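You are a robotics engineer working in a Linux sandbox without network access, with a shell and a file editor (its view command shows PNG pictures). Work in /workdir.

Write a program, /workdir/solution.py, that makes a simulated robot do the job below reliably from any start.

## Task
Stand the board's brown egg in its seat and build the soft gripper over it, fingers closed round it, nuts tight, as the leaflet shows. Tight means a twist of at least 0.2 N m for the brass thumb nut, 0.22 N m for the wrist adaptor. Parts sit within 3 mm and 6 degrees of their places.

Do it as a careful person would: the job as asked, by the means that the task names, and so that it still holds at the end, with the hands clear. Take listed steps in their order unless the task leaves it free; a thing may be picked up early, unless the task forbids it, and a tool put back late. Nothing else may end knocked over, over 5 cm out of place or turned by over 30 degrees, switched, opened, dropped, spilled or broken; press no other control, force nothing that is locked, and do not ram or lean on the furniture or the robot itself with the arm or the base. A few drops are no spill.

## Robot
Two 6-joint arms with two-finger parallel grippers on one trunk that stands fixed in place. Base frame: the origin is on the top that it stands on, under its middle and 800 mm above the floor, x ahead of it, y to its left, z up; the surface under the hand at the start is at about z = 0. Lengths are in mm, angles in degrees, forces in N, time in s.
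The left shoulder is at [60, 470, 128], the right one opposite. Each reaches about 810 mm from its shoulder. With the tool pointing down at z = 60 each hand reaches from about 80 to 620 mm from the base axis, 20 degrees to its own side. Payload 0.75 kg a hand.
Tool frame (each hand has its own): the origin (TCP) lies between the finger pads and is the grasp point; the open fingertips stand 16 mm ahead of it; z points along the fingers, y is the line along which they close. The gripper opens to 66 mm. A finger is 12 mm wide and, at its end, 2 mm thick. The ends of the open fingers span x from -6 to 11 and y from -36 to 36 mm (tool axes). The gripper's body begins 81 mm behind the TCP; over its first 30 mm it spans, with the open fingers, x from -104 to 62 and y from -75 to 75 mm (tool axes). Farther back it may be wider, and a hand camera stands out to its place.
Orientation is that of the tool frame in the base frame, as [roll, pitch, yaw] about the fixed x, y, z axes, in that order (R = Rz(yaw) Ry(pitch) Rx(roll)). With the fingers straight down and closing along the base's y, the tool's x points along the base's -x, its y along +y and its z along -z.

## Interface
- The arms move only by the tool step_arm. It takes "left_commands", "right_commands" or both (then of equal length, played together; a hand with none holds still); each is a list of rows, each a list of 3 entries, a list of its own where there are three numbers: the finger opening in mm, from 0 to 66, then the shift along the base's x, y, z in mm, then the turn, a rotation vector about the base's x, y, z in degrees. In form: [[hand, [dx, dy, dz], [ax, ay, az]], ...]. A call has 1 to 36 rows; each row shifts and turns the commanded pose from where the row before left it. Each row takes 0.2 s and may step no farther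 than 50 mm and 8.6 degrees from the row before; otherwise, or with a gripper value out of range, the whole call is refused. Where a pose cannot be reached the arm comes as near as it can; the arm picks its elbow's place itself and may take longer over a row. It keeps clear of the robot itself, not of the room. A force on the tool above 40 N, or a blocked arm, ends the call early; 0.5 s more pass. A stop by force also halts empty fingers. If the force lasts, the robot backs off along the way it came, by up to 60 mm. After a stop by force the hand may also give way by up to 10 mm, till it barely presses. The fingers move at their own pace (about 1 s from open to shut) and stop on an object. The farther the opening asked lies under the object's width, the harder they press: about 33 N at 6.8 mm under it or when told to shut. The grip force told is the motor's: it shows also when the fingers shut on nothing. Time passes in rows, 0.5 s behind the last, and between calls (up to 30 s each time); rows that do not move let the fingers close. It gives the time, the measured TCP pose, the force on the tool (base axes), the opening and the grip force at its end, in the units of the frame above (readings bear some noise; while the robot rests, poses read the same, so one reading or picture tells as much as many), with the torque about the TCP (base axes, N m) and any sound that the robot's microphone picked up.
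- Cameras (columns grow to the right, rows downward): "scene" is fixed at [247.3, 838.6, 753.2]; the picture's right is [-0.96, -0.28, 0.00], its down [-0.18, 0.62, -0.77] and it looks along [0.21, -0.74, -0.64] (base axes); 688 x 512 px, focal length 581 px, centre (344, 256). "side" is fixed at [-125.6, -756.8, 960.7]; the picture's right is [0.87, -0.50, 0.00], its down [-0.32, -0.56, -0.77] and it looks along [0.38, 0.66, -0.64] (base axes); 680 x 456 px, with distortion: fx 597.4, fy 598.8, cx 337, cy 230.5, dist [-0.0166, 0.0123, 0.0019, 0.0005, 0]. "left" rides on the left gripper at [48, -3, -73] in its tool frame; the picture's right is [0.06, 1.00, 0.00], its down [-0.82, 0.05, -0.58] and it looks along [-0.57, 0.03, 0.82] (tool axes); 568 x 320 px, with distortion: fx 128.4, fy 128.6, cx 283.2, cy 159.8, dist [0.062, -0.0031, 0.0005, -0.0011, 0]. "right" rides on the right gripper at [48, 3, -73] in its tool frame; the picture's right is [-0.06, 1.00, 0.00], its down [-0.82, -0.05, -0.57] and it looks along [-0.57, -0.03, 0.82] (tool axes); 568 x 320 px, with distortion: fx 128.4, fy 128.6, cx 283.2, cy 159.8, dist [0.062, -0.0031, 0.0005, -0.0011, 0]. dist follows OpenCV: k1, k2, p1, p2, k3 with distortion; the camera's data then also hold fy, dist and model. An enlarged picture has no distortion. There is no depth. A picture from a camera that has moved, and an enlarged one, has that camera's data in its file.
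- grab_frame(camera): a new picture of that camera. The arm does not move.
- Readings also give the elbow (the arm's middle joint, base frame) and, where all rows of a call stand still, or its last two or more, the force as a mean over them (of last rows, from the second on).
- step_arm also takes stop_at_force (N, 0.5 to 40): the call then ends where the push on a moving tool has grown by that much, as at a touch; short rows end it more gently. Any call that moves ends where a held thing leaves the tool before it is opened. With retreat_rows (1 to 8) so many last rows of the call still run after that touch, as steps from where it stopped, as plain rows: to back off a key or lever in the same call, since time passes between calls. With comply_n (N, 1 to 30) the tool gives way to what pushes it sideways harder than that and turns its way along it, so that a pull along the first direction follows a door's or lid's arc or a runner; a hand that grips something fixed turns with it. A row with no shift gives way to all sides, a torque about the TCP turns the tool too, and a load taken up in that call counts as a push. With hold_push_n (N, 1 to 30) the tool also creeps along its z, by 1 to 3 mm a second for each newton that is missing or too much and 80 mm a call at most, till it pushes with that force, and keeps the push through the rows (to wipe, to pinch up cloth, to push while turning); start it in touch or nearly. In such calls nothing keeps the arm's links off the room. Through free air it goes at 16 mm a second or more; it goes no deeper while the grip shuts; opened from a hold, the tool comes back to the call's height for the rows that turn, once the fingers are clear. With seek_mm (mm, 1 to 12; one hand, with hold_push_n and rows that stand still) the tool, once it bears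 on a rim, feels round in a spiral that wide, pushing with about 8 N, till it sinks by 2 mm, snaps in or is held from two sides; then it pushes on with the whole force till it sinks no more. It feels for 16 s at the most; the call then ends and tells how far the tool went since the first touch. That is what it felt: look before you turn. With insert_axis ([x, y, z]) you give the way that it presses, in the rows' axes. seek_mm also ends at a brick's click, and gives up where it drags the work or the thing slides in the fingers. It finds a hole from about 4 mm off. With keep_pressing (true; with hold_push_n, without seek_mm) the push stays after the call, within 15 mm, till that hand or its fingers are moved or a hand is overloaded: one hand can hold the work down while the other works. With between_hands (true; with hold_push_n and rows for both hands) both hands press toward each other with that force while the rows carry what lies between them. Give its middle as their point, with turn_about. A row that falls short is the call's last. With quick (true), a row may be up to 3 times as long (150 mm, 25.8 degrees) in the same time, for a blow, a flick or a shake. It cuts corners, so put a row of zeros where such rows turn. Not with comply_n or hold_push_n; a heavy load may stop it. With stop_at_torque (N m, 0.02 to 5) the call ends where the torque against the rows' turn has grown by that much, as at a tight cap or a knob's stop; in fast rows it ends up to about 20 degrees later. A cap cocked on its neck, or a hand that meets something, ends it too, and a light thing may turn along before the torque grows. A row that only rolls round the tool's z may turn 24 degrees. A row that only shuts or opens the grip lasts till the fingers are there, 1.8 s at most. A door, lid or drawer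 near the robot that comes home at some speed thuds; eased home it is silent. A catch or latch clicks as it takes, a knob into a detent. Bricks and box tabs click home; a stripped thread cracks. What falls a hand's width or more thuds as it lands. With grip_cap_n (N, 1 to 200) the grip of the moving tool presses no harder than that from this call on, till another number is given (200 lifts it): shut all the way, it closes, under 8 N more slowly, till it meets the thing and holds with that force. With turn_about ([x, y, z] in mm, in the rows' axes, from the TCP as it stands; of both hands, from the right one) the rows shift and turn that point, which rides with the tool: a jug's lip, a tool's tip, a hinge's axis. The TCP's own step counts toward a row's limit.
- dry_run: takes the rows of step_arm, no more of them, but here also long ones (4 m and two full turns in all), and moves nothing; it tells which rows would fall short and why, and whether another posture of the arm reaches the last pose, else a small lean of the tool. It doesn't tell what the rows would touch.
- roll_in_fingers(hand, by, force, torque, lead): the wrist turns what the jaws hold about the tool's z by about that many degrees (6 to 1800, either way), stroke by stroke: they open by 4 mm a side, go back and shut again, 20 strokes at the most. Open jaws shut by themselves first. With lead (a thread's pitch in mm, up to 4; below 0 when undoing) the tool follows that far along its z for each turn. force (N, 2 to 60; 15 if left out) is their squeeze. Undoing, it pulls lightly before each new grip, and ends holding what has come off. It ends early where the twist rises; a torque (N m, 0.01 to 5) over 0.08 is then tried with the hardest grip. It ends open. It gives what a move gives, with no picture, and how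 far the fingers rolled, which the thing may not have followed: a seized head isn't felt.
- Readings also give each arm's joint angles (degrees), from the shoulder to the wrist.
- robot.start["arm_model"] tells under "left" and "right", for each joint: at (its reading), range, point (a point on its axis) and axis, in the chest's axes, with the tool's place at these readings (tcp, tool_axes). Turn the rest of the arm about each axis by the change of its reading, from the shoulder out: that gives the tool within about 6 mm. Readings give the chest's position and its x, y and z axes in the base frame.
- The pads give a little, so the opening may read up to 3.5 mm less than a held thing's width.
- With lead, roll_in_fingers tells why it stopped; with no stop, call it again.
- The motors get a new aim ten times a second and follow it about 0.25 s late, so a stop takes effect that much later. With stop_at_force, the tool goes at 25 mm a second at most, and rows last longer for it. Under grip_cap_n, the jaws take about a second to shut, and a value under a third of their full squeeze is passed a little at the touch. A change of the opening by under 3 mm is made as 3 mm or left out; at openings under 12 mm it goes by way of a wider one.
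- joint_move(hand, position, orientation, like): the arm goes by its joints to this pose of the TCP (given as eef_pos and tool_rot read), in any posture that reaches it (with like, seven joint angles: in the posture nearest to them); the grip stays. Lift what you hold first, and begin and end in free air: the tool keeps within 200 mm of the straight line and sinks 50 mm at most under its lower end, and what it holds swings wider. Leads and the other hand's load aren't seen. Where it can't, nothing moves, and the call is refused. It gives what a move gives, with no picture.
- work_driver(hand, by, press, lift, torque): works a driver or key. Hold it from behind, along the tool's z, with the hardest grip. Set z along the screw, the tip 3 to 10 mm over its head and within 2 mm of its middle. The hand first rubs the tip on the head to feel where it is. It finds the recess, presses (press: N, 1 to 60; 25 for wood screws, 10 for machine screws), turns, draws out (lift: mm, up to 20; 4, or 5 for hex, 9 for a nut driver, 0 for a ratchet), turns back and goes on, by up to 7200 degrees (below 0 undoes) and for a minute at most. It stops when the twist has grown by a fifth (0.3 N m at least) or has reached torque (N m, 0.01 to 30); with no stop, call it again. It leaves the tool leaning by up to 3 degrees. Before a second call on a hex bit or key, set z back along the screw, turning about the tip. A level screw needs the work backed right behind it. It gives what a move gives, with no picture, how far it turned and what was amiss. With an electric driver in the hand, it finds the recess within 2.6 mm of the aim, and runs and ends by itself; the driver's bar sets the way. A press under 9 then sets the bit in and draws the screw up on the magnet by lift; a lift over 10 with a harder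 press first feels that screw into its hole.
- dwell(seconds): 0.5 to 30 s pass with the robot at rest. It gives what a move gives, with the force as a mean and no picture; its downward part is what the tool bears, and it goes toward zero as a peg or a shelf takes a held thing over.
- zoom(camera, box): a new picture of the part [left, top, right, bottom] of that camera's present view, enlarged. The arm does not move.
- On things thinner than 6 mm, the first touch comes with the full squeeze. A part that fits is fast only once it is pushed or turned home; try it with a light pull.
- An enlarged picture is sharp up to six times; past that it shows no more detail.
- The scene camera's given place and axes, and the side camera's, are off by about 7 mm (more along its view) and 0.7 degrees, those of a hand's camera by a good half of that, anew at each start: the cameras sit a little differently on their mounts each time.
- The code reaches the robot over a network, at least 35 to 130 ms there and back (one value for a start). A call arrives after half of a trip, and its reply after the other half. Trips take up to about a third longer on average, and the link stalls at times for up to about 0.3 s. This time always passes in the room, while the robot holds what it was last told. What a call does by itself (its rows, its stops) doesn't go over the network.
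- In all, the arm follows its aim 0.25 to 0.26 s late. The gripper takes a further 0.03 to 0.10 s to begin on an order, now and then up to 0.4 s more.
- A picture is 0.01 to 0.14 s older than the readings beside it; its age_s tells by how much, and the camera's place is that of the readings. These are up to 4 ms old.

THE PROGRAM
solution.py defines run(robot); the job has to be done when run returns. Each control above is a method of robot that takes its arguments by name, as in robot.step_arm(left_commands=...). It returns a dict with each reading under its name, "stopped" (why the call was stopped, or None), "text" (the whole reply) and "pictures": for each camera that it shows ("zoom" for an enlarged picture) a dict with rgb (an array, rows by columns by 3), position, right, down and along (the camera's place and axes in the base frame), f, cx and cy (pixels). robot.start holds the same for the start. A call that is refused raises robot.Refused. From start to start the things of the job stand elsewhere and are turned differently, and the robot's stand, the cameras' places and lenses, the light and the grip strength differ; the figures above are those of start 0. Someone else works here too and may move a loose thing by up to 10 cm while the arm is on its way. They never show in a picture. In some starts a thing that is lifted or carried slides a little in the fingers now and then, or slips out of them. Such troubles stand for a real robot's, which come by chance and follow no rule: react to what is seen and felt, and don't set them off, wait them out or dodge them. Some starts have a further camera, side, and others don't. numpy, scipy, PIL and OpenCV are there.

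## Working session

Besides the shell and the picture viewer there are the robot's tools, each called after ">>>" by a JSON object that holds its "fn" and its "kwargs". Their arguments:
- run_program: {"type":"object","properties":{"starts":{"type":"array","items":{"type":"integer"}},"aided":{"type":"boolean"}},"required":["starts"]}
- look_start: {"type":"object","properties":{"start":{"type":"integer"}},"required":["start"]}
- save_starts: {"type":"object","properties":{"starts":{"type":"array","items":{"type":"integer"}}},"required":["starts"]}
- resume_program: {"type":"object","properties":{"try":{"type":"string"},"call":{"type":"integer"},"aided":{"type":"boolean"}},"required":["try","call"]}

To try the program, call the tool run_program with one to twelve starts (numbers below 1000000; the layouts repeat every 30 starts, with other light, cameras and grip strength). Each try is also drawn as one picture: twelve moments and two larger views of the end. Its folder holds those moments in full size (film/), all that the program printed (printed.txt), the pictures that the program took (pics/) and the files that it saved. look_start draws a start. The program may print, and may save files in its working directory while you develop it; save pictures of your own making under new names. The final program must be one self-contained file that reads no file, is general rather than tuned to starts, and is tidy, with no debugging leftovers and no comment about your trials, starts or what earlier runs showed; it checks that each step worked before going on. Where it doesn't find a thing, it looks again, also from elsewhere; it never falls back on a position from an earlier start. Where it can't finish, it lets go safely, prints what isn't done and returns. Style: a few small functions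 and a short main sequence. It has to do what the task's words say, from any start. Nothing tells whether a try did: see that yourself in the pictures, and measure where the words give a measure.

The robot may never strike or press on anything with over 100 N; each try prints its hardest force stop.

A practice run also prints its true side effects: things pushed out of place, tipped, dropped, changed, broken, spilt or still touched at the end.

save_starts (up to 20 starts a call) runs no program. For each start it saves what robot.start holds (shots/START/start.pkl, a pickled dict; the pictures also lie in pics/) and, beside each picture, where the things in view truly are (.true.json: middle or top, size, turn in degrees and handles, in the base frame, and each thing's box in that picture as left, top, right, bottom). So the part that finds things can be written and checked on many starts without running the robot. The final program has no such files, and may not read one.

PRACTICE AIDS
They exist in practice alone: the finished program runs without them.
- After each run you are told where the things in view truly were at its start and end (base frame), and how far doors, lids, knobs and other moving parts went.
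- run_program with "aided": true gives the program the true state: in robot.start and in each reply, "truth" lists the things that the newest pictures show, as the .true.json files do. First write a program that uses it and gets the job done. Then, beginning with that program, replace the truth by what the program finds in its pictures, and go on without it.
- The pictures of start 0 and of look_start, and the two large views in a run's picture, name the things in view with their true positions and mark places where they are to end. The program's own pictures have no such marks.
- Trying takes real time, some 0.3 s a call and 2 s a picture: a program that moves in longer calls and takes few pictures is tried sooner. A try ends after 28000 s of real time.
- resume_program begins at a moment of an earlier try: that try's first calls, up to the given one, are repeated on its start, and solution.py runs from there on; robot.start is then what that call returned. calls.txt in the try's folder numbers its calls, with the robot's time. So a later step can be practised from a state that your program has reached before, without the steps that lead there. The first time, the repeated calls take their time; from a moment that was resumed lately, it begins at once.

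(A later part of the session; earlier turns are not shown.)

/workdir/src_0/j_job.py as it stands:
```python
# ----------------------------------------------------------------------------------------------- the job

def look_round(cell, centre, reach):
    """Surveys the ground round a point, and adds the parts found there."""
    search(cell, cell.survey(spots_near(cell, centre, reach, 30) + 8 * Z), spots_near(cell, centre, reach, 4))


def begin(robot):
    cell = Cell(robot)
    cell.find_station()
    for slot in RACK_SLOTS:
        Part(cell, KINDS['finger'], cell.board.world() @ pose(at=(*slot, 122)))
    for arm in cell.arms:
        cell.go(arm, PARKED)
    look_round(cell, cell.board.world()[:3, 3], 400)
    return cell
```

```bash
cd /workdir; cat src/j_job.py src/f_space.py
```

```text
# ----------------------------------------------------------------------------------------------- the job

TRIES = 8


def look_round(cell, centre, reach):
    """Surveys the ground round a point, and adds the parts found there."""
    search(cell, cell.survey(spots_near(cell, centre, reach, 30) + 8 * Z), spots_near(cell, centre, reach, 4))


def begin(cell):
    cell.find_station()
    for slot in RACK_SLOTS:
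        Part(cell, KINDS['finger'], cell.board.world() @ pose(at=(*slot, 122))).sure = True
    for arm in cell.arms:
        cell.go(arm, PARKED)
    look_round(cell, cell.board.world()[:3, 3], 400)
    cell.begun = True


def loose_parts(cell, kind):
    """The parts of a kind that are still to be fitted. If none is known, they are looked for."""
    for centre, reach in [(place, 130) for other, place in cell.refuted if other is kind][-1:] + [
            (cell.board.world()[:3, 3], 520), (None, None)]:
        parts = [part for part in cell.parts if part.kind is kind and not part.placed]
        if kind.shape is EGG:
            parts = [egg for egg in parts if norm(egg.local[:2, 3] - SPARE_EGG) > 35]
        if parts:
            return parts
        if reach:
            look_round(cell, centre, reach)
    raise Setback(f'no {kind.name} is to be seen')


def choose(cell, kind, site):
    """The part to fit next: one that has got to the site already, or else the easiest."""
    parts = loose_parts(cell, kind)
    parts = [part for part in parts if norm(site.gap(part)) < 30] or parts
    part = easiest(cell, parts, site)[-1] if len(parts) > 1 else parts[0]
    if not part.sure:
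        confirm(cell, part)
    return part


def assume_in(cell, part, site):
    """Takes a part to be on the line of its site, as far in as it was felt to go."""
    T = pose(at=-max(site.shortfall(part), 0) * site.axis()) @ site.world()[-1]
    part.parent, part.local, part.sure = site.base, inv(site.base.world()) @ T, False
    cell.belief.reset(part, part.kind.doubt(1.5, 2.5))


def inspect(cell, part, site):
    """Makes sure, from several sides if need be, that a part sits in its place."""
    arm, views, seen = max(cell.arms, key=lambda arm: effort(arm.q, PARKED)), [], []
    for _ in range(4):
        centre, radius = part.centre(), part.kind.size + 25
        views.append(cell.examine(centre, radius, views, [part]) if views else cell.look(arm, centre, radius))
        cell.review(views[-1], site.base)
        if cell.observe(part, views[-1], .57, NUDGED):
            seen.append(views[-1])
            allowed = (1.2, 3) if len(views) < 2 else (2, 4.5) if cell.mishaps < 2 else (2.7, 5.5)
            if np.less(site.misfit(part), allowed).all() and endwise(part, seen) > 5:
                return
    raise Setback(f'the {part.kind.name} does not sit right')


def recover(cell, site):
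    """Leaves both hands empty and clear after a setback, and finds board and stand again."""
    cell.regain()
    for arm in cell.arms:
        if arm.load is not None:
            unload(cell, arm, site)
        elif cell.clearance(arm)(arm.q) < 10:
            arm.set_jaws(max(arm.width + 8, arm.opening))
            arm.glide(pose(), arm.world(), backed(arm.world(), 45), 10)


def fit(cell, name, base, way, skill, finish=None, **options):
    """Fits one part and checks it. A threaded part is set on by the skill, and then finished."""
    site = Site(base, way)
    for cell.mishaps in range(TRIES):
        try:
            if cell.mishaps:
                recover(cell, site)
            part = choose(cell, KINDS[name], site)
            if not (finish and site.holds(part)):
                arm, turned_site = fetch(cell, part, site)
                skill(cell, arm, turned_site, **options)
                release(cell, arm, base)
            assume_in(cell, part, site)
            if finish:
                finish(cell, part)
            inspect(cell, part, site)
            part.placed = True
            return part
        except Setback as trouble:
            print(f'Once more: {trouble}.')
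    recover(cell, site)
    raise Setback(f'the {name} is not fitted')


def build(cell):
    stand = cell.stand
    fit(cell, 'seat', stand, along(Z, [25, 12]), insert)
    fit(cell, 'egg', stand, along(Z, [38, 31.7]), nestle)
    palm = fit(cell, 'palm', stand, along(Z, [177, 152]), insert)
    for post in POSTS:
        fit(cell, 'nut', stand, pose(at=(*post, 0)) @ along(Z, [177, 160]), insert, screw, forces=[2])
    slot = pose(at=np.array([(90, 0, 8.7), (69, 0, 8.7), (40, 0, 8.7)]))
    fingers = [fit(cell, 'finger', palm, about(Z, bearing) @ slot, slide) for bearing in (180, 60, -60)]
    for finger in fingers:
        fit(cell, 'ring', finger, along(Z, [38, 16]), insert, forces=[7, 15])
    fit(cell, 'manifold', palm, about(Z, 60) @ along(Z, [61, 32.5]), insert, forces=[4, 12])
    adaptor = fit(cell, 'adaptor', palm, along(Z, [61, 44.5]), insert, screw, forces=[2])
    fit(cell, 'coupling', adaptor, along(Z, [48, 33]), insert, forces=[7, 16])


def run(robot):
    cell = Cell(robot)
    try:
        begin(cell)
        build(cell)
    except Setback as trouble:
        print(f'Not finished: {trouble}, and the leaflet\'s later steps are not done.')
    for arm in cell.arms:
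        cell.go(arm, PARKED)
# ------------------------------------------------------------------------------------------- free space

FAR = 25.0
SURROUNDINGS = Shape().block(rect(-900, 900, -1200, 1200), -200, -23)
SURROUNDINGS = SURROUNDINGS.block(rect(-250, 300, 420, 1000), -30, 70).block(rect(420, 800, -500, 700), -30, 300)
SURROUNDINGS = SURROUNDINGS.block(rect(-150, 300, -900, -420), -30, 30).done()
CEILING = Shape().block(rect(-320, 320, -420, 420), -30, 48).done()
TRUNK = Shape(9).rod(60, 0, 70, 'black').rod(35, 70, 700, 'black')
TRUNK = TRUNK.rod(110, 0, 90, 'black', (60, 470)).rod(110, 0, 90, 'black', (60, -470)).done()


class Obstacles:
    """The convex solids of some placed shapes."""

    def __init__(self, bodies):
        self.solids = []
        for shape, T in bodies:
            for corners, faces in zip(shape.corners, shape.faces):
                corners = move(T, corners)
                self.solids.append((corners.min(0) - FAR, corners.max(0) + FAR, (faces @ inv(T)).astype('f')))

    def clearance(self, centres, radii):
        """The least gap of each set of spheres, up to FAR."""
        order = np.argsort((centres[..., 2] - radii).ravel())
        points, radii = centres.reshape(-1, 3)[order].astype('f'), np.resize(radii, order.shape)[order].astype('f')
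        (x, y, z), gaps = points.T.copy(), np.full(len(points), FAR)
        bottoms = z - radii
        for low, high, planes in self.solids:
            k = np.searchsorted(bottoms, high[2])
            near = np.flatnonzero((abs(x[:k] - (low[0] + high[0]) / 2) < (high[0] - low[0]) / 2 + radii[:k])
                                  & (abs(y[:k] - (low[1] + high[1]) / 2) < (high[1] - low[1]) / 2 + radii[:k]))
            if len(near):
                depth = (planes[:, :3] @ points[near].T + planes[:, 3:]).max(0)
                gaps[near] = np.minimum(gaps[near], depth - radii[near])
        gaps[order] = gaps.copy()
        return gaps.reshape(centres.shape[:-1]).min(-1, initial=FAR)


def effort(a, b):
    """About the seconds that an arm needs between two sets of joint angles."""
    return norm((a - b) / (25, 30, 40, 45, 40, 45), axis=-1)


def find_route(arm, goal, clearance, margin=18):
    """Waypoints to the goal that keep clear by the margin, or by what the two ends allow.

    The clearance is twofold: from what is known to be there, and from the layer in which loose things lie.
    """
    ends = np.array([arm.q, goal])
    tools, spare = arm.tool(ends), np.minimum(clearance(ends), margin) - 1.5

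    def free(a, b):
        q = np.linspace(a, b, int(effort(a, b) * 16) + 3)
        away = norm(arm.tool(q)[:, None, :3, 3] - tools[:, :3, 3], axis=-1, keepdims=True)
        return (clearance(q) >= np.minimum((spare + away * (.12, .45)).min(1), margin)).all()

    if free(*ends):
        return ends[1:]
    rng = np.random.default_rng(0)
    raised = arm.joints(np.r_[combine(along(Z, [40, 90, 160]), tools), combine(tools, along(Z, [-40, -90]))])
    for count in (60, 240):
        between = ends[0] + rng.uniform(-.1, 1.1, (count, 6)) * (ends[1] - ends[0])
        nodes = np.r_[raised, between + rng.normal((0, -12, -5, 0, 0, 0), (10, 14, 16, 15, 15, 15), (count, 6))]
        nodes = nodes[leeway(nodes) > 0]
        nodes = np.r_[ends, nodes[clearance(nodes).min(1) > 0]]
        costs, checked = effort(nodes[:, None], nodes) + .3, set()
        while len(checked) < 3 * count:
            total, before = dijkstra(costs, indices=1, return_predecessors=True)
            if np.isinf(total[0]):
                break
            path = [0]
            while path[-1] != 1:
                path.append(before[path[-1]])
            for edge in zip(path, path[1:]):
                if edge not in checked and not free(*nodes[list(edge)]):
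                    costs[edge] = costs[edge[::-1]] = np.inf
                checked.add(edge)
            if np.isfinite(costs[path[:-1], path[1:]]).all():
                return nodes[path[1:]]
    raise Setback(f'the {arm.name} arm has no free way')
```

```bash
cd /workdir; cat src/d_belief.py src/g_cell.py
```

```text
# ------------------------------------------------------------------------------------------------ belief

class Thing:
    """Something rigid, placed in the frame of its parent, or in the base frame."""

    def __init__(self, shape, local, parent=None, sway=np.zeros(6)):
        self.shape, self.local, self.parent, self.sway, self.span = shape, local, parent, sway, slice(0)

    def drift(self, scale):
        """The doubt that a push of this size adds."""
        return spread(np.minimum(np.multiply(scale, self.sway), (60, 60, 1, 1, 1, 15)))

    def world(self):
        return self.local if self.parent is None else self.parent.world() @ self.local

    def slope(self):
        return np.eye(6)

    def nudge(self, step):
        self.local = self.local @ untwist(step)


class Belief:
    """A Kalman filter over the errors of all things, arms and cameras."""

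    def __init__(self):
        self.nodes, self.cov = [], np.zeros((0, 0))

    def reset(self, node, doubt):
        """Takes a node in, or forgets what was learnt about its errors."""
        if node not in self.nodes:
            self.nodes.append(node)
            node.span = slice(len(self.cov), len(self.cov) + len(doubt))
            self.cov = np.pad(self.cov, (0, len(doubt)))
        self.cov[node.span] = self.cov[:, node.span] = 0
        return self.loosen(node, doubt)

    def loosen(self, node, doubt):
        self.cov[node.span, node.span] += doubt
        return node

    def jolt(self, thing, scale=1):
        """Allows for a thing, and for all that it stands on, having been pushed."""
        while isinstance(thing, Thing):
            thing = self.loosen(thing, thing.drift(scale)).parent

    def slope(self, thing, other):
        """How the pose of a thing, seen from another, depends on all the errors."""
        slope, back = np.zeros((6, len(self.cov))), inv(thing.world())
        for node, sign in ((thing, 1), (other, -1)):
            while node is not None:
                slope[:, node.span] += sign * adjoint(back @ node.world()) @ node.slope()
                node = node.parent
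        return slope

    def doubt(self, thing, other):
        slope = self.slope(thing, other)
        return slope @ self.cov @ slope.T

    def learn(self, thing, camera, fit):
        """Takes in a fit that started from the present belief. No fit counts as exact."""
        slope, doubt = self.slope(thing, camera), self.doubt(thing, camera)
        floor = np.linalg.inv(np.eye(6) + fit.info @ loose(thing.shape.middle, .1, 12 / thing.shape.radius))
        pull = floor @ (fit.info @ fit.step + np.linalg.solve(doubt + 1e-8 * np.eye(6), fit.step))
        gain = self.cov @ slope.T @ np.linalg.inv(np.eye(6) + floor @ fit.info @ doubt)
        self.cov = self.cov - gain @ floor @ fit.info @ slope @ self.cov
        self.cov = (self.cov + self.cov.T) / 2
        for node in self.nodes:
            node.nudge(gain[node.span] @ pull)

    def adopt(self, thing, parent):
        """From now on the thing moves with this parent."""
        slope = self.slope(thing, parent)
        rows = slope @ self.cov
        self.cov[thing.span], self.cov[:, thing.span] = rows, rows.T
        self.cov[thing.span, thing.span] = rows @ slope.T
        thing.local, thing.parent = inv(np.eye(4) if parent is None else parent.world()) @ thing.world(), parent


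def loose(where, shift, turn):
    """The covariance of a pose that may shift, and may turn about a point or in a frame."""
    carry = adjoint(where if np.ndim(where) == 2 else pose(at=where))
    return carry @ spread(np.broadcast_to(shift, 3), np.broadcast_to(turn, 3)) @ carry.T


# -------------------------------------------------------------------------------------------- work cell

BOARD_TOP = 23
PARKED = np.array([-8, -30, 95, 0, 95, 0.])
GAZE = pose((0, -6, 0), (48, 0, -73))
NUDGED, PUSHED, MOVED = (0, 3), (0, 4, 20), (0, 4, 20, 70)


class Camera(Thing):
    """A camera, fixed in the room or riding on an arm."""

    def __init__(self, robot, name, arm=None):
        self.name, self.first = name, View(robot.start['pictures'][name])
        super().__init__(None, self.first.told if arm is None else inv(arm.reading) @ self.first.told, arm)
        self.mounts, self.colours = [self.local], []

    def board_colour(self):
        return np.median(np.vstack(self.colours or [self.first.rgb[::9, ::9].reshape(-1, 3)]), 0)

    def box(self, centre, radius):
        """The part of the picture that shows a ball, at most six times enlarged."""
        size, middle = self.first.size, move(inv(self.world()), centre)
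        pixels = self.first.project(middle + radius * np.r_[np.eye(3), -np.eye(3)])
        half = size / 2 * np.clip((np.ptp(pixels, axis=0) / size).max(), 1 / 6, 1)
        middle = np.clip((pixels.min(0) + pixels.max(0)) / 2, half, size - half)
        return np.r_[middle - half, middle + half].round(1).tolist()


class Cell:
    """The robot with all that it knows of the things about it. It can look and move."""

    def __init__(self, robot):
        self.robot, self.belief, self.parts, self.refuted, self.begun = robot, Belief(), [], [], False
        self.arms = [Arm(robot, name) for name in ('left', 'right')]
        self.fixed = [Camera(robot, name) for name in robot.start['pictures'] if name not in ('left', 'right')]
        for camera in self.fixed:
            self.belief.reset(camera, spread([8, 8, 12], [.8] * 3))
        for arm in self.arms:
            self.belief.reset(arm, spread([4] * 3, [.4, .4, .1], [.8, .8, .8, 2.5, 2.5, 2.5], PLAY))
            arm.camera = self.belief.reset(Camera(robot, arm.name, arm), spread([3.5] * 3, [.3] * 3))
            arm.jaws = self.belief.reset(Thing(None, np.eye(4), arm), np.zeros((6, 6)))
        self.board = Thing(BOARD, np.eye(4), None, (.3, .3, .1, .01, .01, .06))
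        self.stand = Thing(STAND, np.eye(4), self.board, (.5, .5, .03, .03, .03, .4))
        self.station = Thing(STATION, np.eye(4), self.board)
        self.mishaps, self.chance = 0, np.random.default_rng(0)

    def things(self):
        return [self.board, self.stand] + self.parts

    def other(self, arm):
        return self.arms[arm is self.arms[0]]

    def whim(self, *shape):
        """Chance costs that grow with the setbacks, so that a step isn't tried the same way again."""
        return min(self.mishaps, 3) * self.chance.random(shape)

    def stamp(self, view, camera):
        """Gives a view the present beliefs about its camera and about what may block it."""
        view.camera, view.pose = camera, camera.world()
        view.robot = [(arm.jaws, *body) for arm in self.arms for body in arm.bodies()[:1 if arm is camera.parent else 4]]
        view.on_board = inv(self.board.world()) @ view.pose
        return self.refresh(view)

    def refresh(self, view):
        """Brings an older view up to date with the things known now."""
        view.pose = self.board.world() @ view.on_board
        view.blockers = [(t, t.shape, t.world()) for t in self.things()] + view.robot + [(self, TRUNK, pose())]
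        return view

    def snap(self, camera, centre=None, radius=None):
        """A new picture: the whole of it, or a ball enlarged."""
        if centre is None:
            view = View(self.robot.grab_frame(camera=camera.name)['pictures'][camera.name])
        else:
            view = View(self.robot.zoom(camera=camera.name, box=camera.box(centre, radius))['pictures']['zoom'])
        arm = camera.parent
        if arm is not None:
            camera.mounts.append(inv(arm.reading) @ view.told)
            mount = camera.mounts[0] @ untwist(np.median(twist(inv(camera.mounts[0]) @ camera.mounts), 0))
            arm.q = joint_angles(arm.shoulder, arm.side, view.told @ inv(mount))
            kept, play = np.exp(-arm.travel / 25), slice(arm.span.stop - 6, arm.span.stop)
            arm.errors[12:], arm.travel = arm.errors[12:] * kept, 0
            self.belief.cov[play] *= kept
            self.belief.cov[:, play] *= kept
            self.belief.cov[play, play] += spread(PLAY) * (1 - kept ** 2)
        return self.stamp(view, camera)

    def observe(self, thing, view, least=.5, pushes=(0,)):
        """Looks for a thing where it is believed to be, then as if it had had ever larger pushes, and learns from it.

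        Tells whether it was there, or None if the view hardly shows that place.
        """
        camera, before = self.stamp(view, view.camera).camera, self.belief.cov.copy()
        if thing.shape is STATION:
            view.blockers = view.blockers[2:]
        seen = view.marks(thing.shape, thing.world(), thing).weights.sum()
        for k, push in enumerate(push for push in pushes if seen > np.clip(5 * push, 8, 100)):
            self.belief.jolt(thing, push)
            doubt = self.belief.doubt(thing, camera)
            fit = track(thing.shape, thing.world(), doubt, view, thing)
            if fit.score - surprise(fit, doubt) / 300 > least + .03 * k and fit.seen > 8 and surprise(fit, doubt) < 40:
                self.belief.learn(thing, camera, fit)
                self.stamp(view, camera)
                return True
            self.belief.cov = before.copy()
        return None if seen <= max(8, .4 * view.marks(thing.shape, thing.world(), blocked=False).weights.sum()) else False

    def clearance(self, arm, opening=None, without=(), bodies=(), laden=True):
        """A function that tells the free room of the arm and its load at given joint angles."""
        placed = [(t.shape, t.world()) for t in self.things() if t not in without and t is not arm.load]
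        obstacles = Obstacles([*placed, *bodies, (SURROUNDINGS, self.board.world()), (TRUNK, pose())])
        return lambda q: obstacles.clearance(*arm.spheres(q, opening, laden))

    def airspace(self, arm):
        """Like clearance, with the other arm as well, and with the height over the loose things beside it."""
        near, low = self.clearance(arm, bodies=self.other(arm).bodies()), Obstacles([(CEILING, self.board.world())])
        return lambda q: np.stack([near(q), low.clearance(*arm.spheres(q))], -1)

    def go(self, arm, goal, speed=200):
        """Takes the arm round all obstacles to these joint angles, with the other arm out of the way."""
        if goal is not PARKED:
            self.go(self.other(arm), PARKED)
        for _ in range(3):
            if norm(arm.error(pose(), arm.tool(goal)) / np.repeat((16, 4), 3)) < 1:
                return
            if arm.send(arm.paced(find_route(arm, goal, self.airspace(arm)), speed), rest=1):
                break
        raise Setback(f'the {arm.name} arm did not get through')

    def delay(self, arm, q):
        """About the seconds that it takes to get there."""
        return effort(arm.q, q) + effort(self.other(arm).q, PARKED)

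    def viewpoints(self, arm, target, distance, tilts):
        """Free joint angles from which the hand's camera sees a point."""
        looks = combine(spin(Z, np.arange(0, 360, 30)), spin(Y, 180. - np.array(tilts)))
        looks = combine(looks, spin(Z, np.arange(0, 360, 45)))
        q = arm.joints(pose(at=target) @ looks @ along(Z, -distance) @ inv(GAZE))
        q = q[leeway(q) > 2]
        q = q[self.clearance(arm)(q) > 20]
        centres, radii = arm.spheres(q)
        return q[(centres[..., 2] - radii).min(1) > BOARD_TOP + 70]

    def hidden(self, points, eye, without=()):
        """Which of the points the things hide from an eye."""
        return np.any([t.shape.hides(move(inv(t.world()), points), move(inv(t.world()), eye))
                       for t in self.things() if t not in without], 0)

    def look(self, arm, centre, radius):
        """An enlarged picture from a hand's camera, whose place a whole picture has shown."""
        self.bearings(self.snap(arm.camera))
        return self.snap(arm.camera, centre, radius)

    def examine(self, centre, radius, earlier=(), without=(), arms=None):
        """A close picture of a ball, from another side than the earlier ones."""
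        options, probes = [], centre + min(radius / 2, 8) * np.c_[arc(1, step=60), np.full(7, .5)]
        for arm in arms or self.arms:
            for q in self.viewpoints(arm, centre, 175 + radius, (10, 25, 40)):
                eye = (arm.tool(q) @ GAZE)[:3, 3]
                apart = min([50] + [angle(eye - centre, view.pose[:3, 3] - centre) for view in earlier])
                cost = self.delay(arm, q) - apart / 6 - min(leeway(q), 15) / 8 + 2 * self.whim()
                options.append((cost, arm, q, eye))
        options = sorted(options, key=lambda option: option[0])
        if not options:
            raise Setback('no camera gets near enough')
        costs = []
        for cost, _, _, eye in options:
            if cost > min(costs, default=np.inf):
                break
            costs.append(cost + 25 * self.hidden(probes, eye, without).mean())
        _, arm, q, _ = options[np.argmin(costs)]
        self.go(arm, q)
        return self.look(arm, centre, radius)

    def find_station(self):
        """Finds board and stand in the first pictures, and the cameras' errors with them."""
        xs, ys, yaws = np.arange(200, 520, 6), np.arange(-330, 330, 6), np.arange(-12, 13, 3)
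        places = np.stack(np.meshgrid(xs, ys, BOARD_TOP, indexing='ij'), -1)
        edges, votes = STATION.edges[::6], []
        edges = edges[edges[:, 8] >= 0]
        for turn in spin(Z, yaws):
            points, tangents = places + move(turn, edges[:, :3]), move(turn, edges[:, 3:6])
            votes.append(0)
            for view in [camera.first for camera in self.fixed]:
                pixels = view.pixel(points)
                across = (view.pixel(points + tangents) - pixels)[..., ::-1] * (1, -1)
                votes[-1] += cv2.dilate(view.support(pixels, across, 3).mean(-1), np.ones((5, 5)))
        k, i, j = np.unravel_index(np.argmax([cv2.blur(v, (5, 5)) for v in votes]), np.shape(votes))
        self.board.local = pose(yaws[k] * Z, places[i, j, 0])
        self.belief.reset(self.board, spread(15, 15, .1, .02, .02, 2))
        self.belief.reset(self.stand, spread(1.5, 1.5, .1, .05, .05, .8))
        self.belief.reset(self.station, np.zeros((6, 6)))
        for camera in self.fixed:
            self.observe(self.station, self.stamp(camera.first, camera), .6)
            self.sample_board(camera.first)
        for arm in self.arms:
            self.bearings(self.stamp(arm.camera.first, arm.camera))

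    def bearings(self, view):
        """Learns from a whole picture of a hand's camera where that camera is."""
        arm = view.camera.parent
        if arm.load is None:
            arm.jaws.shape = jaws_shape(round(arm.width, 1))
            self.observe(arm.jaws, view, .7)
        self.observe(self.board if self.begun else self.station, view, .64, PUSHED)
        self.review(view)
        self.sample_board(view)

    def review(self, view, also=None, pushes=PUSHED):
        """Learns from a picture where the stand and the large parts on it are. Tells whether any was seen."""
        large = [part for part in self.parts if part.placed and part.shape in (PALM, MANIFOLD)]
        things = dict.fromkeys(large + [self.stand] * self.begun + [also] * (also is not None))
        return any([self.observe(thing, view, .6, pushes) for thing in things])

    def regain(self):
        """Finds board and stand again from the fixed cameras, wherever they have got to."""
        for camera in self.fixed:
            self.observe(self.board, self.snap(camera), .62, MOVED)
        return any([self.review(self.snap(camera, move(self.stand.world(), 100 * Z), 190), pushes=MOVED)
                    for camera in self.fixed])

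    def sample_board(self, view):
        """Notes the board's colour in a picture. All tints are judged by it."""
        spots = move(self.board.world(), grid(rect(-105, 140, -290, 295), 20, 1))
        u, v = view.pixel(spots[view.shows(spots)]).astype(int).T
        if len(u) > 30 and len(view.camera.colours) < 12:
            view.camera.colours.append(view.rgb[v, u])

    def survey(self, spots):
        """Pictures from the hands' cameras that show each spot from two sides, as far as that can be."""
        views, options = [], []
        targets = np.unique((spots / (140, 170, 1000)).round(), axis=0) * (140, 170, 0) + BOARD_TOP * Z
        for arm in self.arms:
            for q in np.vstack([self.viewpoints(arm, target, 380, (10, 30)) for target in targets]):
                eye = arm.tool(q) @ GAZE
                x, y, z = move(inv(eye), spots).T
                shown = (abs(x) < .3 * z) & (abs(y) < .7 * z) & (z < 480)
                shown[shown] = ~self.hidden(spots[shown], eye[:3, 3], self.parts)
                options.append((arm, q, shown[:, None] * unit(eye[:3, 3] - spots)))
        rays, needs = np.array([option[2] for option in options]), np.ones((len(options), len(spots)))
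        while len(views) < 12:
            gains = (needs * rays.any(2)).sum(1)
            best = np.argmax(gains / [6 + self.delay(arm, q) for arm, q, _ in options])
            if gains[best] < .015 * len(spots):
                break
            arm, q, shown = options[best]
            self.go(arm, q)
            views.append(self.look(arm, move(arm.tool(q) @ GAZE, 380 * Z), 150))
            self.observe(self.board if self.begun else self.station, views[-1], .66)
            needs = np.where(shown.any(1), np.where(angle(rays, shown) > 20, needs - .6, needs * .2), needs).clip(0)
        return views
```

```bash
cd /workdir; cat src/h_parts.py src/b_shapes.py
```

```text
# ------------------------------------------------------------------------------------------- loose parts

PINCH = np.array([4.1, 0, 15.25])
ANY_WAY = swing(Z, directions(48))
FACE_UP = combine(swing(Z, np.r_[[Z], np.c_[arc(.4, 0, 288, step=72), np.ones(5)]]), about(Z, np.arange(0, 120, 12)))
FALLEN = combine(combine(about(Z, np.arange(0, 360, 15)), about(Y, [75, 90, 105])), about(Z, [0, 90, 180, 270]))
ROUND, THREEFOLD, ALL_ROUND = about(Z, np.arange(0, 360, 15)), about(Z, [0, 120, 240]), np.arange(-180, 180, 10)


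def pinches(points, leans, depth=4, spins=(0,), cost=0):
    """Tool poses that close along y on these points, leaning from straight above, each with a cost."""
    tools, costs = [], []
    for rank, point in enumerate(points):
        for lean in leans:
            past = depth * max(abs(np.sin(np.radians(lean))), .25)
            tools.append(about(Z, spins) @ pose((0, 180 - lean, 0), point) @ pose(at=past * Z - PINCH))
            costs += [cost + .6 * rank] * len(spins)
    return [(np.vstack(tools), np.array(costs))]


class Kind:
    """What parts of one kind look like, and how they can be held.

    They are spotted as patches of a tint. A token is what tells their two ends apart. A part that is less than
    caught mm from its place stays there when it is let go.
    """

    def __init__(self, name, shape, count, tint, patch, width, squeeze, grips, caught, symmetry=ROUND, poses=None,
                 token=None, soft=False):
        self.name, self.shape, self.count, self.tint, self.patch = name, shape, count, tint, patch
        self.width, self.squeeze, self.caught, self.symmetry = width, squeeze, caught, symmetry
        self.token, self.soft, self.round, self.gape, self.ajar = token, soft, len(symmetry) > 3, width + 11, width + 5
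        self.grips, self.costs = map(np.concatenate, zip(*grips))
        self.waist, self.size = .46 * min(shape.points[:, 2].max(), 33), 30 if shape is FINGER else shape.radius
        self.poses = (ANY_WAY if self.round else FACE_UP) @ pose(at=-shape.middle) if poses is None else poses

    def doubt(self, shift, turn):
        return loose(self.shape.middle, shift, np.broadcast_to(turn, 3) * (1, 1, not self.round))

    def girth(self, grip):
        """The width on which a grip closes."""
        if self.shape is not FINGER:
            return self.width
        return 8 if move(grip, PINCH)[2] > 16 else abs(grip[:2, 1]) @ (21.4, 27)


KINDS = {kind.name: kind for kind in [
    Kind('palm', PALM, 1, 'white', 32, 18, 200, pinches([19 * Z], range(-45, 46, 15), spins=range(0, 120, 15)), 10,
         THREEFOLD),
    Kind('manifold', MANIFOLD, 1, 'white', 22, 22, 200, pinches([(32, 0, 6), (32, 0, 8)], range(-40, 41, 10)), 7,
         THREEFOLD),
    Kind('egg', EGG, 2, 'shell', 24, 43, 14, pinches([26 * Z], [*ALL_ROUND, 75, 85], 5), 3, token=EGG),
    Kind('seat', SEAT, 1, 'black', 19, 36, 10, pinches(np.outer((20, 23, 16), Z), [*ALL_ROUND, 65, 75]), 5,
         token=SEAT_FOOT, soft=True),
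    Kind('adaptor', ADAPTOR, 1, 'metal', 21, 42, 22, pinches(np.outer((13, 22), Z), ALL_ROUND), 9.5),
    Kind('coupling', COUPLING, 1, 'blue', 9, 16, 200, pinches(np.outer((19, 21), Z), ALL_ROUND, 3.5), 7),
    Kind('nut', NUT, 3, 'brass', 12, 25.5, 32, pinches(np.outer((10, 11.5, 8.5), Z), ALL_ROUND, 3.5), 9.5),
    Kind('ring', RING, 3, 'blue', 8, 16, 12, pinches(np.outer((5, 6.5, 7.5), Z), ALL_ROUND, 3), 11,
         np.r_[ROUND, ROUND @ pivot(5 * Z, about(X, 180))], soft=True),
    Kind('finger', FINGER, 3, 'brass', 8, 27, 200, pinches([7 * Z], range(-70, 71, 10), spins=(0, 90, 180, 270))
         + pinches([24 * Z], range(-60, 61, 10), spins=range(0, 360, 15), cost=4), 14, pose()[None],
         FALLEN @ along(Z, -25), soft=True)]}


class Part(Thing):
    def __init__(self, cell, kind, T):
        super().__init__(kind.shape, inv(cell.board.world()) @ T, cell.board)
        self.kind, self.placed, self.sure = kind, False, False
        cell.parts.append(cell.belief.reset(self, kind.doubt(3, 5)))

    def centre(self):
        return move(self.world(), self.shape.middle)

    def drift(self, scale):
        """A held part may slide or turn between the fingers. A fitted one has only a little play."""
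        if not isinstance(self.parent, Arm):
            return self.kind.doubt(*scale * np.array((.1, .1) if self.placed else (.8, 1.5)))
        keep = np.diag([1, 1, 1, 1, 1, not self.kind.round]) * scale
        return keep @ loose(inv(self.local) @ pose(at=PINCH), (1.2, .2, 1.2), (2, 4, 2)) @ keep


def ground(points):
    """The height of board, mat or table under points in the board's frame."""
    return np.select([within(BOARD_EDGE, points), within(FOAM_EDGE, points)], [0, -8], -23)


def spots_near(cell, centre, reach, step):
    """Points on the ground round a point, as far as things may lie."""
    spots = grid(rect(-320, 320, -420, 420), step)
    spots[:, 2] = ground(spots)
    spots = move(cell.board.world(), spots)
    return spots[norm((spots - centre)[:, :2], axis=1) < reach]


def proposals(kind, views, spots):
    """The places, best first, where the views show patches of a kind's tint and size."""
    centres = spots + min(kind.patch, kind.shape.middle[2]) * Z
    shown = [view.shows(spots + 14 * Z) for view in views]
    scores = sum(seen * view.patches(kind.tint, centres, kind.patch) for view, seen in zip(views, shown))
    scores = scores / (np.sum(shown, 0) + .4)
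    while scores.max() > .1:
        best = centres[scores.argmax()]
        yield best
        scores[norm(centres - best, axis=1) < 1.8 * kind.patch] = 0


def best_views(views, centre, count=3):
    """The few views that show a point best, from different sides."""
    probes, chosen = centre + 6 * directions(9), []
    views = [(view, view.shows(probes).mean()) for view in views]
    for _ in range(count):
        worth = [seen * scale_of([view], centre) ** .5 * min([40] + [
            angle(view.pose[:3, 3] - centre, other.pose[:3, 3] - centre) for other in chosen]) for view, seen in views]
        if max(worth) > .1:
            chosen.append(views[np.argmax(worth)][0])
    return chosen


def candidates(cell, kind, views, spots, count):
    """Fits of a kind in the likeliest places, best first."""
    views, found = [cell.refresh(view) for view in views], []
    for centre in islice(proposals(kind, views, spots), count):
        chosen = best_views(views, centre)
        if chosen:
            found.append(identify(kind.shape, kind.poses, centre, chosen))
    return sorted(found, key=lambda item: -item[0])


def search(cell, views, spots):
    """Adds the parts that are still unaccounted for, as far as these views show them."""
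    for kind in KINDS.values():
        missing = kind.count - sum(part.kind is kind for part in cell.parts)
        refuted, found = [place for other, place in cell.refuted if other is kind], []
        for evidence, fit, _ in candidates(cell, kind, views, spots, (missing + 3 + len(refuted[-3:])) * (missing > 0)):
            centre = move(fit.pose, kind.shape.middle)
            found.append((evidence * .4 ** sum(norm(centre - place) < 12 for place in refuted), centre, fit.pose))
        for evidence, centre, T in sorted(found, key=lambda item: -item[0]):
            apart = all(norm(centre - part.centre()) > .6 * (kind.patch + part.kind.patch) for part in cell.parts)
            if missing and evidence > .8 and apart:
                Part(cell, kind, T)
                missing -= 1


def end_for_end(kind, T):
    return T @ pivot(kind.shape.middle, about(X, 180))


def endwise(part, views):
    """How much better the views agree with a part as it is believed to lie than with the same part end for end."""
    kind, total = part.kind, 0
    if kind.token is None:
        return np.inf
    for view in views:
        for sign, T in ((1, part.world()), (-1, end_for_end(kind, part.world()))):
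            T = refine(kind.shape, T, kind.doubt(2, 2), [view], part).pose
            fit = refine(kind.token, T, kind.doubt(.3, .3), [view], part, (1.5, 1))
            total += sign * (fit.score - .5) * fit.seen
    return total


def strike_off(cell, part):
    cell.parts.remove(part)
    cell.refuted.append((part.kind, part.centre()))


def confirm(cell, part):
    """Looks at a loose part closely from two sides, or more if its ends look alike. If it isn't there, it is struck off."""
    kind, T, centre, views = part.kind, part.world(), part.centre(), []
    strike_off(cell, part)
    for _ in range(2):
        views.append(cell.examine(centre, kind.size + 18, views))
    spots, rivals = spots_near(cell, centre, 15 + kind.patch, 2), [kind] + [
        other for other in KINDS.values() if other is not kind and other.tint == kind.tint == 'blue']
    found = [(item, rival) for rival in rivals for item in candidates(cell, rival, views, spots, 2)]
    found.append((identify(kind.shape, pose(at=-centre) @ np.array([T, end_for_end(kind, T)]), centre, views), kind))
    (_, fit, likeness), rival = max(found, key=lambda pair: pair[0][0])
    if rival is not kind or fit.score < .52 or likeness < .3:
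        raise Setback(f'the {kind.name} is not where it was seen')
    cell.refuted.pop()
    part.parent, part.local = cell.board, inv(cell.board.world()) @ fit.pose
    cell.parts.append(cell.belief.reset(part, kind.doubt(1.5, 2.5)))
    while len(views) < 5 and abs(endwise(part, views)) < 8:
        views.append(cell.examine(centre, kind.size + 18, views, [part]))
    if endwise(part, views) < 0:
        part.local = end_for_end(kind, part.local)
    cell.observe(part, views[-1])
    part.sure = True


# ------------------------------------------------------------------------------------------------ shapes

class Shape:
    """Edges to look for, and convex solids that hide things and must not be hit."""

    def __init__(self, step=1.0):
        self.step = step
        self.edges = np.zeros((0, 10))  # point, tangent, outward, length
        self.rounds = np.zeros((0, 7))  # axis x and y, radius, z, normal r and z, length
        self.corners, self.faces, self.tints = [], [], []

    def line(self, a, b, outward):
        a, b = np.array([a, b], float)
        count = max(1, round(norm(b - a) / self.step))
        points = a + (np.arange(count)[:, None] + .5) / count * (b - a)
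        rest = np.r_[unit(b - a), unit(np.array(outward, float)), norm(b - a) / count]
        self.edges = np.vstack([self.edges, np.c_[points, np.tile(rest, (count, 1))]])
        return self

    def circle(self, radius, z, outward, at=(0, 0)):
        count = max(16, round(2 * np.pi * radius / self.step))
        ray = move(about(Z, np.arange(count) * 360 / count), X)
        self.edges = np.vstack([self.edges, np.c_[
            ray * radius + (*at, z), np.cross(Z, ray), unit(outward[0] * ray + outward[1] * Z),
            np.full(count, 2 * np.pi * radius / count)]])
        return self

    def hole(self, radius, z, side, at=(0, 0)):
        return self.circle(radius, z, (0, side), at)

    def solid(self, points, tint=None):
        hull = ConvexHull(points)
        self.corners.append(hull.points[hull.vertices])
        self.faces.append(hull.equations[np.unique(hull.equations.round(3) + 0., True, axis=0)[1]])
        self.tints.append(tint)
        return self

    def block(self, outline, z0, z1, tint=None):
        return self.solid([(*p, z) for p in outline for z in (z0, z1)], tint)

    def rim(self, outline, z0, z1):
        """The edges of a plate whose outline runs anticlockwise."""
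        points = outline[norm(outline - np.roll(outline, 1, 0), axis=1) > 1e-3]
        after = np.roll(points, -1, 0)
        normals = turned(unit(after - points), -90)
        for p, q, n, before in zip(points, after, normals, np.roll(normals, 1, 0)):
            self.line((*p, z0), (*q, z0), (*n, -1)).line((*p, z1), (*q, z1), (*n, 1))
            if n @ before < .8:
                self.line((*p, z0), (*p, z1), (*(n + before), 0))
        return self

    def plate(self, outline, z0, z1, tint=None):
        return self.rim(outline, z0, z1).block(outline, z0, z1, tint)

    def lathe(self, profile, tint=None, at=(0, 0), rims=(-1,)):
        """A convex body of revolution. The profile lists radius and height from the bottom up."""
        profile = np.array(profile, float)
        for a, b in zip(profile, profile[1:]):
            count = max(1, round(norm(b - a) / self.step))
            points = a + (np.arange(count)[:, None] + .5) / count * (b - a)
            rest = np.r_[turned(unit(b - a), -90), norm(b - a) / count]
            self.rounds = np.vstack([self.rounds, np.c_[np.tile(at, (count, 1)), points,
                                                        np.tile(rest, (count, 1))]])
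        for i in rims:
            self.circle(*profile[i], (1, -1 if i == 0 else 1), at)
        kept = profile[np.unique(np.linspace(0, len(profile) - 1, 7).round().astype(int))]
        return self.solid([(*p, z) for radius, z in kept for p in arc(radius, at=at)], tint)

    def rod(self, radius, z0, z1, tint=None, at=(0, 0), rims=(0, -1)):
        return self.lathe([(radius, z0), (radius, z1)], tint, at, rims)

    def pin(self, radius, z0, z1, tint=None, at=(0, 0), taper=(1, 1)):
        return self.lathe([(radius, z0), (radius, z1 - taper[1]), (radius - taper[0], z1)], tint, at)

    def done(self, middle=None):
        most = max(map(len, self.faces))
        self.planes = np.array([np.resize(f, (most, 4)) for f in self.faces], np.float32)
        middles = [(c.min(0) + c.max(0)) / 2 for c in self.corners]
        self.balls = np.array([(*m, norm(c - m, axis=1).max()) for m, c in zip(middles, self.corners)])
        self.points = np.vstack(self.corners)
        self.middle = Z * ((self.points[:, 2].min() + self.points[:, 2].max()) / 2 if middle is None else middle)
        self.radius = norm(self.points - self.middle, axis=1).max()
        return self

    def hides(self, points, eye):
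        """Which of the points the solids hide from the eye."""
        rays, middles = eye - points, self.balls[:, :3]
        t = np.clip((middles @ rays.T - (points * rays).sum(1)) / (rays * rays).sum(1), 0, 1)
        miss = points + t[..., None] * rays - middles[:, None]
        solid, i = np.nonzero((miss * miss).sum(2) < self.balls[:, 3:] ** 2)
        planes = self.planes[solid]
        a = np.einsum('nkj,nj->nk', planes[..., :3], points[i].astype(np.float32)) + planes[..., 3]
        b = (self.planes[..., :3] @ eye + self.planes[..., 3])[solid]
        t = a / np.where(abs(a - b) < 1e-9, -1e-9, a - b)
        hit = np.where(a > b, t, 0).max(1, initial=0) < np.where(a > b, 1, t).min(1, initial=1)
        return np.bincount(i[hit], minlength=len(points)) > 0

    def outline(self, eye):
        """Points on the edges and contours that the eye sees, with outward normals and seen lengths."""
        points, tangents, outward = np.split(self.edges[:, :9], 3, 1)
        across = np.cross(tangents, unit(points - eye))
        across *= np.where((across * outward).sum(1) < 0, -1, 1)[:, None]
        found = [(points, unit(across), self.edges[:, 9] * norm(across, axis=1), outward)]
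        x, y, radius, z, nr, nz, length = self.rounds.T
        cos = (nr * radius + nz * (z - eye[2])) / np.maximum(nr * np.hypot(eye[0] - x, eye[1] - y), 1e-9)
        seen = abs(cos) < .995
        for side in (1, -1):
            a = np.arctan2(eye[1] - y, eye[0] - x) + side * np.arccos(np.clip(cos, -1, 1))
            c, s = np.cos(a), np.sin(a)
            points, normals = np.c_[x + radius * c, y + radius * s, z], np.c_[nr * c, nr * s, nz]
            lengths = length * norm(np.cross(np.c_[-nz * c, -nz * s, nr], unit(points - eye)), axis=1)
            found.append((points[seen], normals[seen], lengths[seen], normals[seen]))
        points, normals, lengths, outward = map(np.concatenate, zip(*found))
        seen = ~self.hides(points + .25 * outward, eye)
        return points[seen], normals[seen], lengths[seen]


class Squashed(Shape):
    """A soft shape, pressed to a share of its width across a direction."""

    def __init__(self, shape, across, share):
        vars(self).update(vars(shape))
        self.press = np.eye(3) - (1 - share) * np.outer(across, across)

    def outline(self, eye):
        undo = np.linalg.inv(self.press)
        points, normals, lengths = super().outline(undo @ eye)
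        return points @ self.press, unit(normals @ undo), lengths


class Ovoid(Shape):
    """One smooth body of revolution, whose contour is traced evenly from any side."""

    def outline(self, eye):
        normals = move(swing(Z, eye - self.middle) @ about(Z, np.arange(0, 360, 2.5)), X)
        for _ in range(3):
            radius, z = (np.interp(normals[:, 2], self.rounds[:, 5], self.rounds[:, k]) for k in (2, 3))
            points = np.c_[radius[:, None] * unit(normals[:, :2]), z]
            normals = unit(np.cross(np.cross(eye - points, normals), eye - points))
        return points, normals, norm(points - np.roll(points, 1, 0), axis=1)


POSTS = thrice([(70, 0)])
RACK_SLOTS = [(100, y) for y in (-256, -200, -144)]
SPARE_EGG = (-61, 358)
BOARD_EDGE, FOAM_EDGE, EGG_REST = rect(-115, 144.5, -300, 300), rect(-122, 298, -307, 404), (-80.3, 258)


def add_board(shape):
    """The board with its rack, egg rest and mat. The origin lies on the board, under the middle of the stand."""
    shape.plate(BOARD_EDGE, -8, 0).plate(FOAM_EDGE, -23, -8).plate(rect(120, 126, -285, -115), 0, 122, 'metal')
    shape.circle(23, 14, (1, 1), EGG_REST).hole(19, 14, 1, EGG_REST)
    for a in range(0, 360, 60):
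        shape.block(np.r_[arc(23, a, a + 60), arc(21, a, a + 60, step=60)] + EGG_REST, 0, 14, 'metal')
    ends = [-285] + [y + side for _, y in RACK_SLOTS for side in (-11.25, 11.25)] + [-115]
    for a, b in zip(ends[::2], ends[1::2]):
        shape.plate(rect(74, 120, a, b), 116, 122, 'metal')
    return shape


def add_stand(shape):
    foot = np.vstack([arc(18, 0, 345, post, 15) for post in POSTS] + [arc(56, 0, 345, step=15)])
    shape.plate(foot[ConvexHull(foot).vertices], 0, 12, 'metal').pin(4.8, 12, 22, 'metal')
    for post in POSTS:
        shape.rod(8, 12, 152, 'metal', post).pin(4, 152, 174, 'metal', post)
    return shape


def egg_shape():
    a = np.linspace(.01, np.pi - .01, 120)
    up = -np.cos(a)
    profile = np.c_[21.5 * np.sin(a) * (1 - .09 * up - .02 * up * up), 28.5 * (1 + up)]
    return Ovoid(9).lathe(profile, 'shell', rims=()).done()


def palm_shape():
    shape, tine = Shape(1.5), np.array([(32, -16), (56, -16), (56, -10.5), (52, -6.5), (28.8, -6.5)])
    fork = turned(np.vstack([tine, tine[::-1] * (1, -1)]), 60)
    shape.rim(thrice(np.vstack([arc(12, -90, 90, (70, 0), 20), arc(35.8, 19.6, 33.4), fork,
                                arc(35.8, 86.6, 100.4)])), 0, 8).block(arc(28.8), 0, 8, 'white')
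    for a, post in zip((0, 120, 240), POSTS):
        shape.block(turned([*arc(12, -90, 90, (70, 0), 45), (0, 12), (0, -12)], a), 0, 8, 'white')
        shape.hole(4.6, 8, 1, post)
        for side in (1, -1):
            shape.block(turned(np.r_[tine[1:4], [(15, -6.5), (15, -16)]] * (1, side), a + 60), 0, 8, 'white')
    return shape.rod(9, 8, 32, 'white').pin(4, 32, 58).done(6)


def manifold_shape():
    shape = Shape(1.5).block(arc(22), 0, 12, 'white').hole(4.8, 12, 1)
    shape.rim(thrice(np.vstack([arc(11, -90, 90, (40, 0), 20), arc(22, 30, 90, step=15)])), 0, 12)
    for a in (0, 120, 240):
        shape.block(turned([*arc(11, -90, 90, (40, 0), 45), (0, 11), (0, -11)], a), 0, 12, 'white')
        shape.hole(5.1, 12, 1, turned((40, 0), a))
    return shape.done()


def finger_shape():
    """The head, barb and flange of a bellows finger. The bellows hang below and curl toward -x."""
    shape = Shape().plate(rect(-10.7, 10.7, -13.5, 13.5), 0, 16, 'white').pin(4, 16, 35, 'brass', taper=(1.5, 3))
    shape.plate(rect(-10.3, 10.3, -9.7, 9.7), -17, -9.5, 'white').block(rect(-10, 10, -6, 6), -9.5, 0)
    spine = [(0, -17), (0, -40), (-2, -63), (-6, -86), (-12, -107)]
    for ends in zip(spine, spine[1:]):
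        shape.solid([(x + dx, y, z) for x, z in ends for dx in (-9, 10) for y in (-10, 10)], 'white')
    return shape.done(8)


@lru_cache(64)
def jaws_shape(opening):
    """The two fingers of a hand in the tool frame, with the parts of the hand that its camera sees."""
    shape = Shape()
    for side in (1, -1):
        def place(*points):
            return (np.array(points, float) + (0, opening / 2, 0)) * (1, side, 1)
        near, far, heel, back, root = place((9.03, -.1, 15.25), (-.81, -.1, 15.25), (9.03, 1.6, 15.25),
                                            (21.01, 27.74, -44), (-26.32, 7.11, -55))
        shape.line(near, far, (0, -side, 1)).line(near, heel, (1, 0, 1))
        shape.line(heel, back, (1, side, .5)).line(far, root, (-1, -side, 0))
        shape.solid([near, far, heel, far + heel - near, back, root, *place((22, 5.5, -44), (-26, 23, -55))],
                    'black')
        shape.solid(place(*[(x, y, z) for x, z in arc(10.8, 0, 345, (17.83, -51.81), 15) for y in (6, 45)]))
        shape.solid(place(*[(x, y, z) for x in (-26, 20) for y in (7, 45) for z in (-50, -80)]))
    return shape.block(rect(-60, 25, -90, 90), -90, -70).done()


BOARD, STAND = add_board(Shape(3)).done(), add_stand(Shape(2)).done()
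STATION = add_stand(add_board(Shape(4))).done()
EGG, PALM, MANIFOLD, FINGER = egg_shape(), palm_shape(), manifold_shape(), finger_shape()
SEAT = Shape().rod(17.9, 0, 27.9, 'black').hole(16.5, 27.9, 1).hole(5.2, 0, -1).done()
SEAT_FOOT = Shape().block(arc(17.9), 0, 27.9).hole(5.2, 0, -1).done()
NUT = Shape(.7).rod(7.95, .2, 5.3, 'brass').rod(12.7, 5.3, 14.8, 'brass').hole(4.45, 14.8, 1).hole(4.45, .2, -1).done()
RING = Shape(.5).rod(8, .3, 9.7, 'blue').hole(4.35, 9.7, 1).hole(4.35, .3, -1).done()
ADAPTOR = Shape().rod(21, .3, 17.5, 'metal').rod(20.2, 17.5, 29.8, 'metal', rims=(-1,)).rod(6.85, 29.8, 32.7, 'brass')
ADAPTOR = ADAPTOR.pin(3.45, 32.7, 44.7, 'brass', taper=(1, 2)).hole(4.4, .3, -1).done(16)
COUPLING = Shape(.6).rod(7.4, .3, 13.7, 'metal').rod(7.9, 13.7, 25.6, 'blue').hole(4.65, .3, -1).done(18)
```

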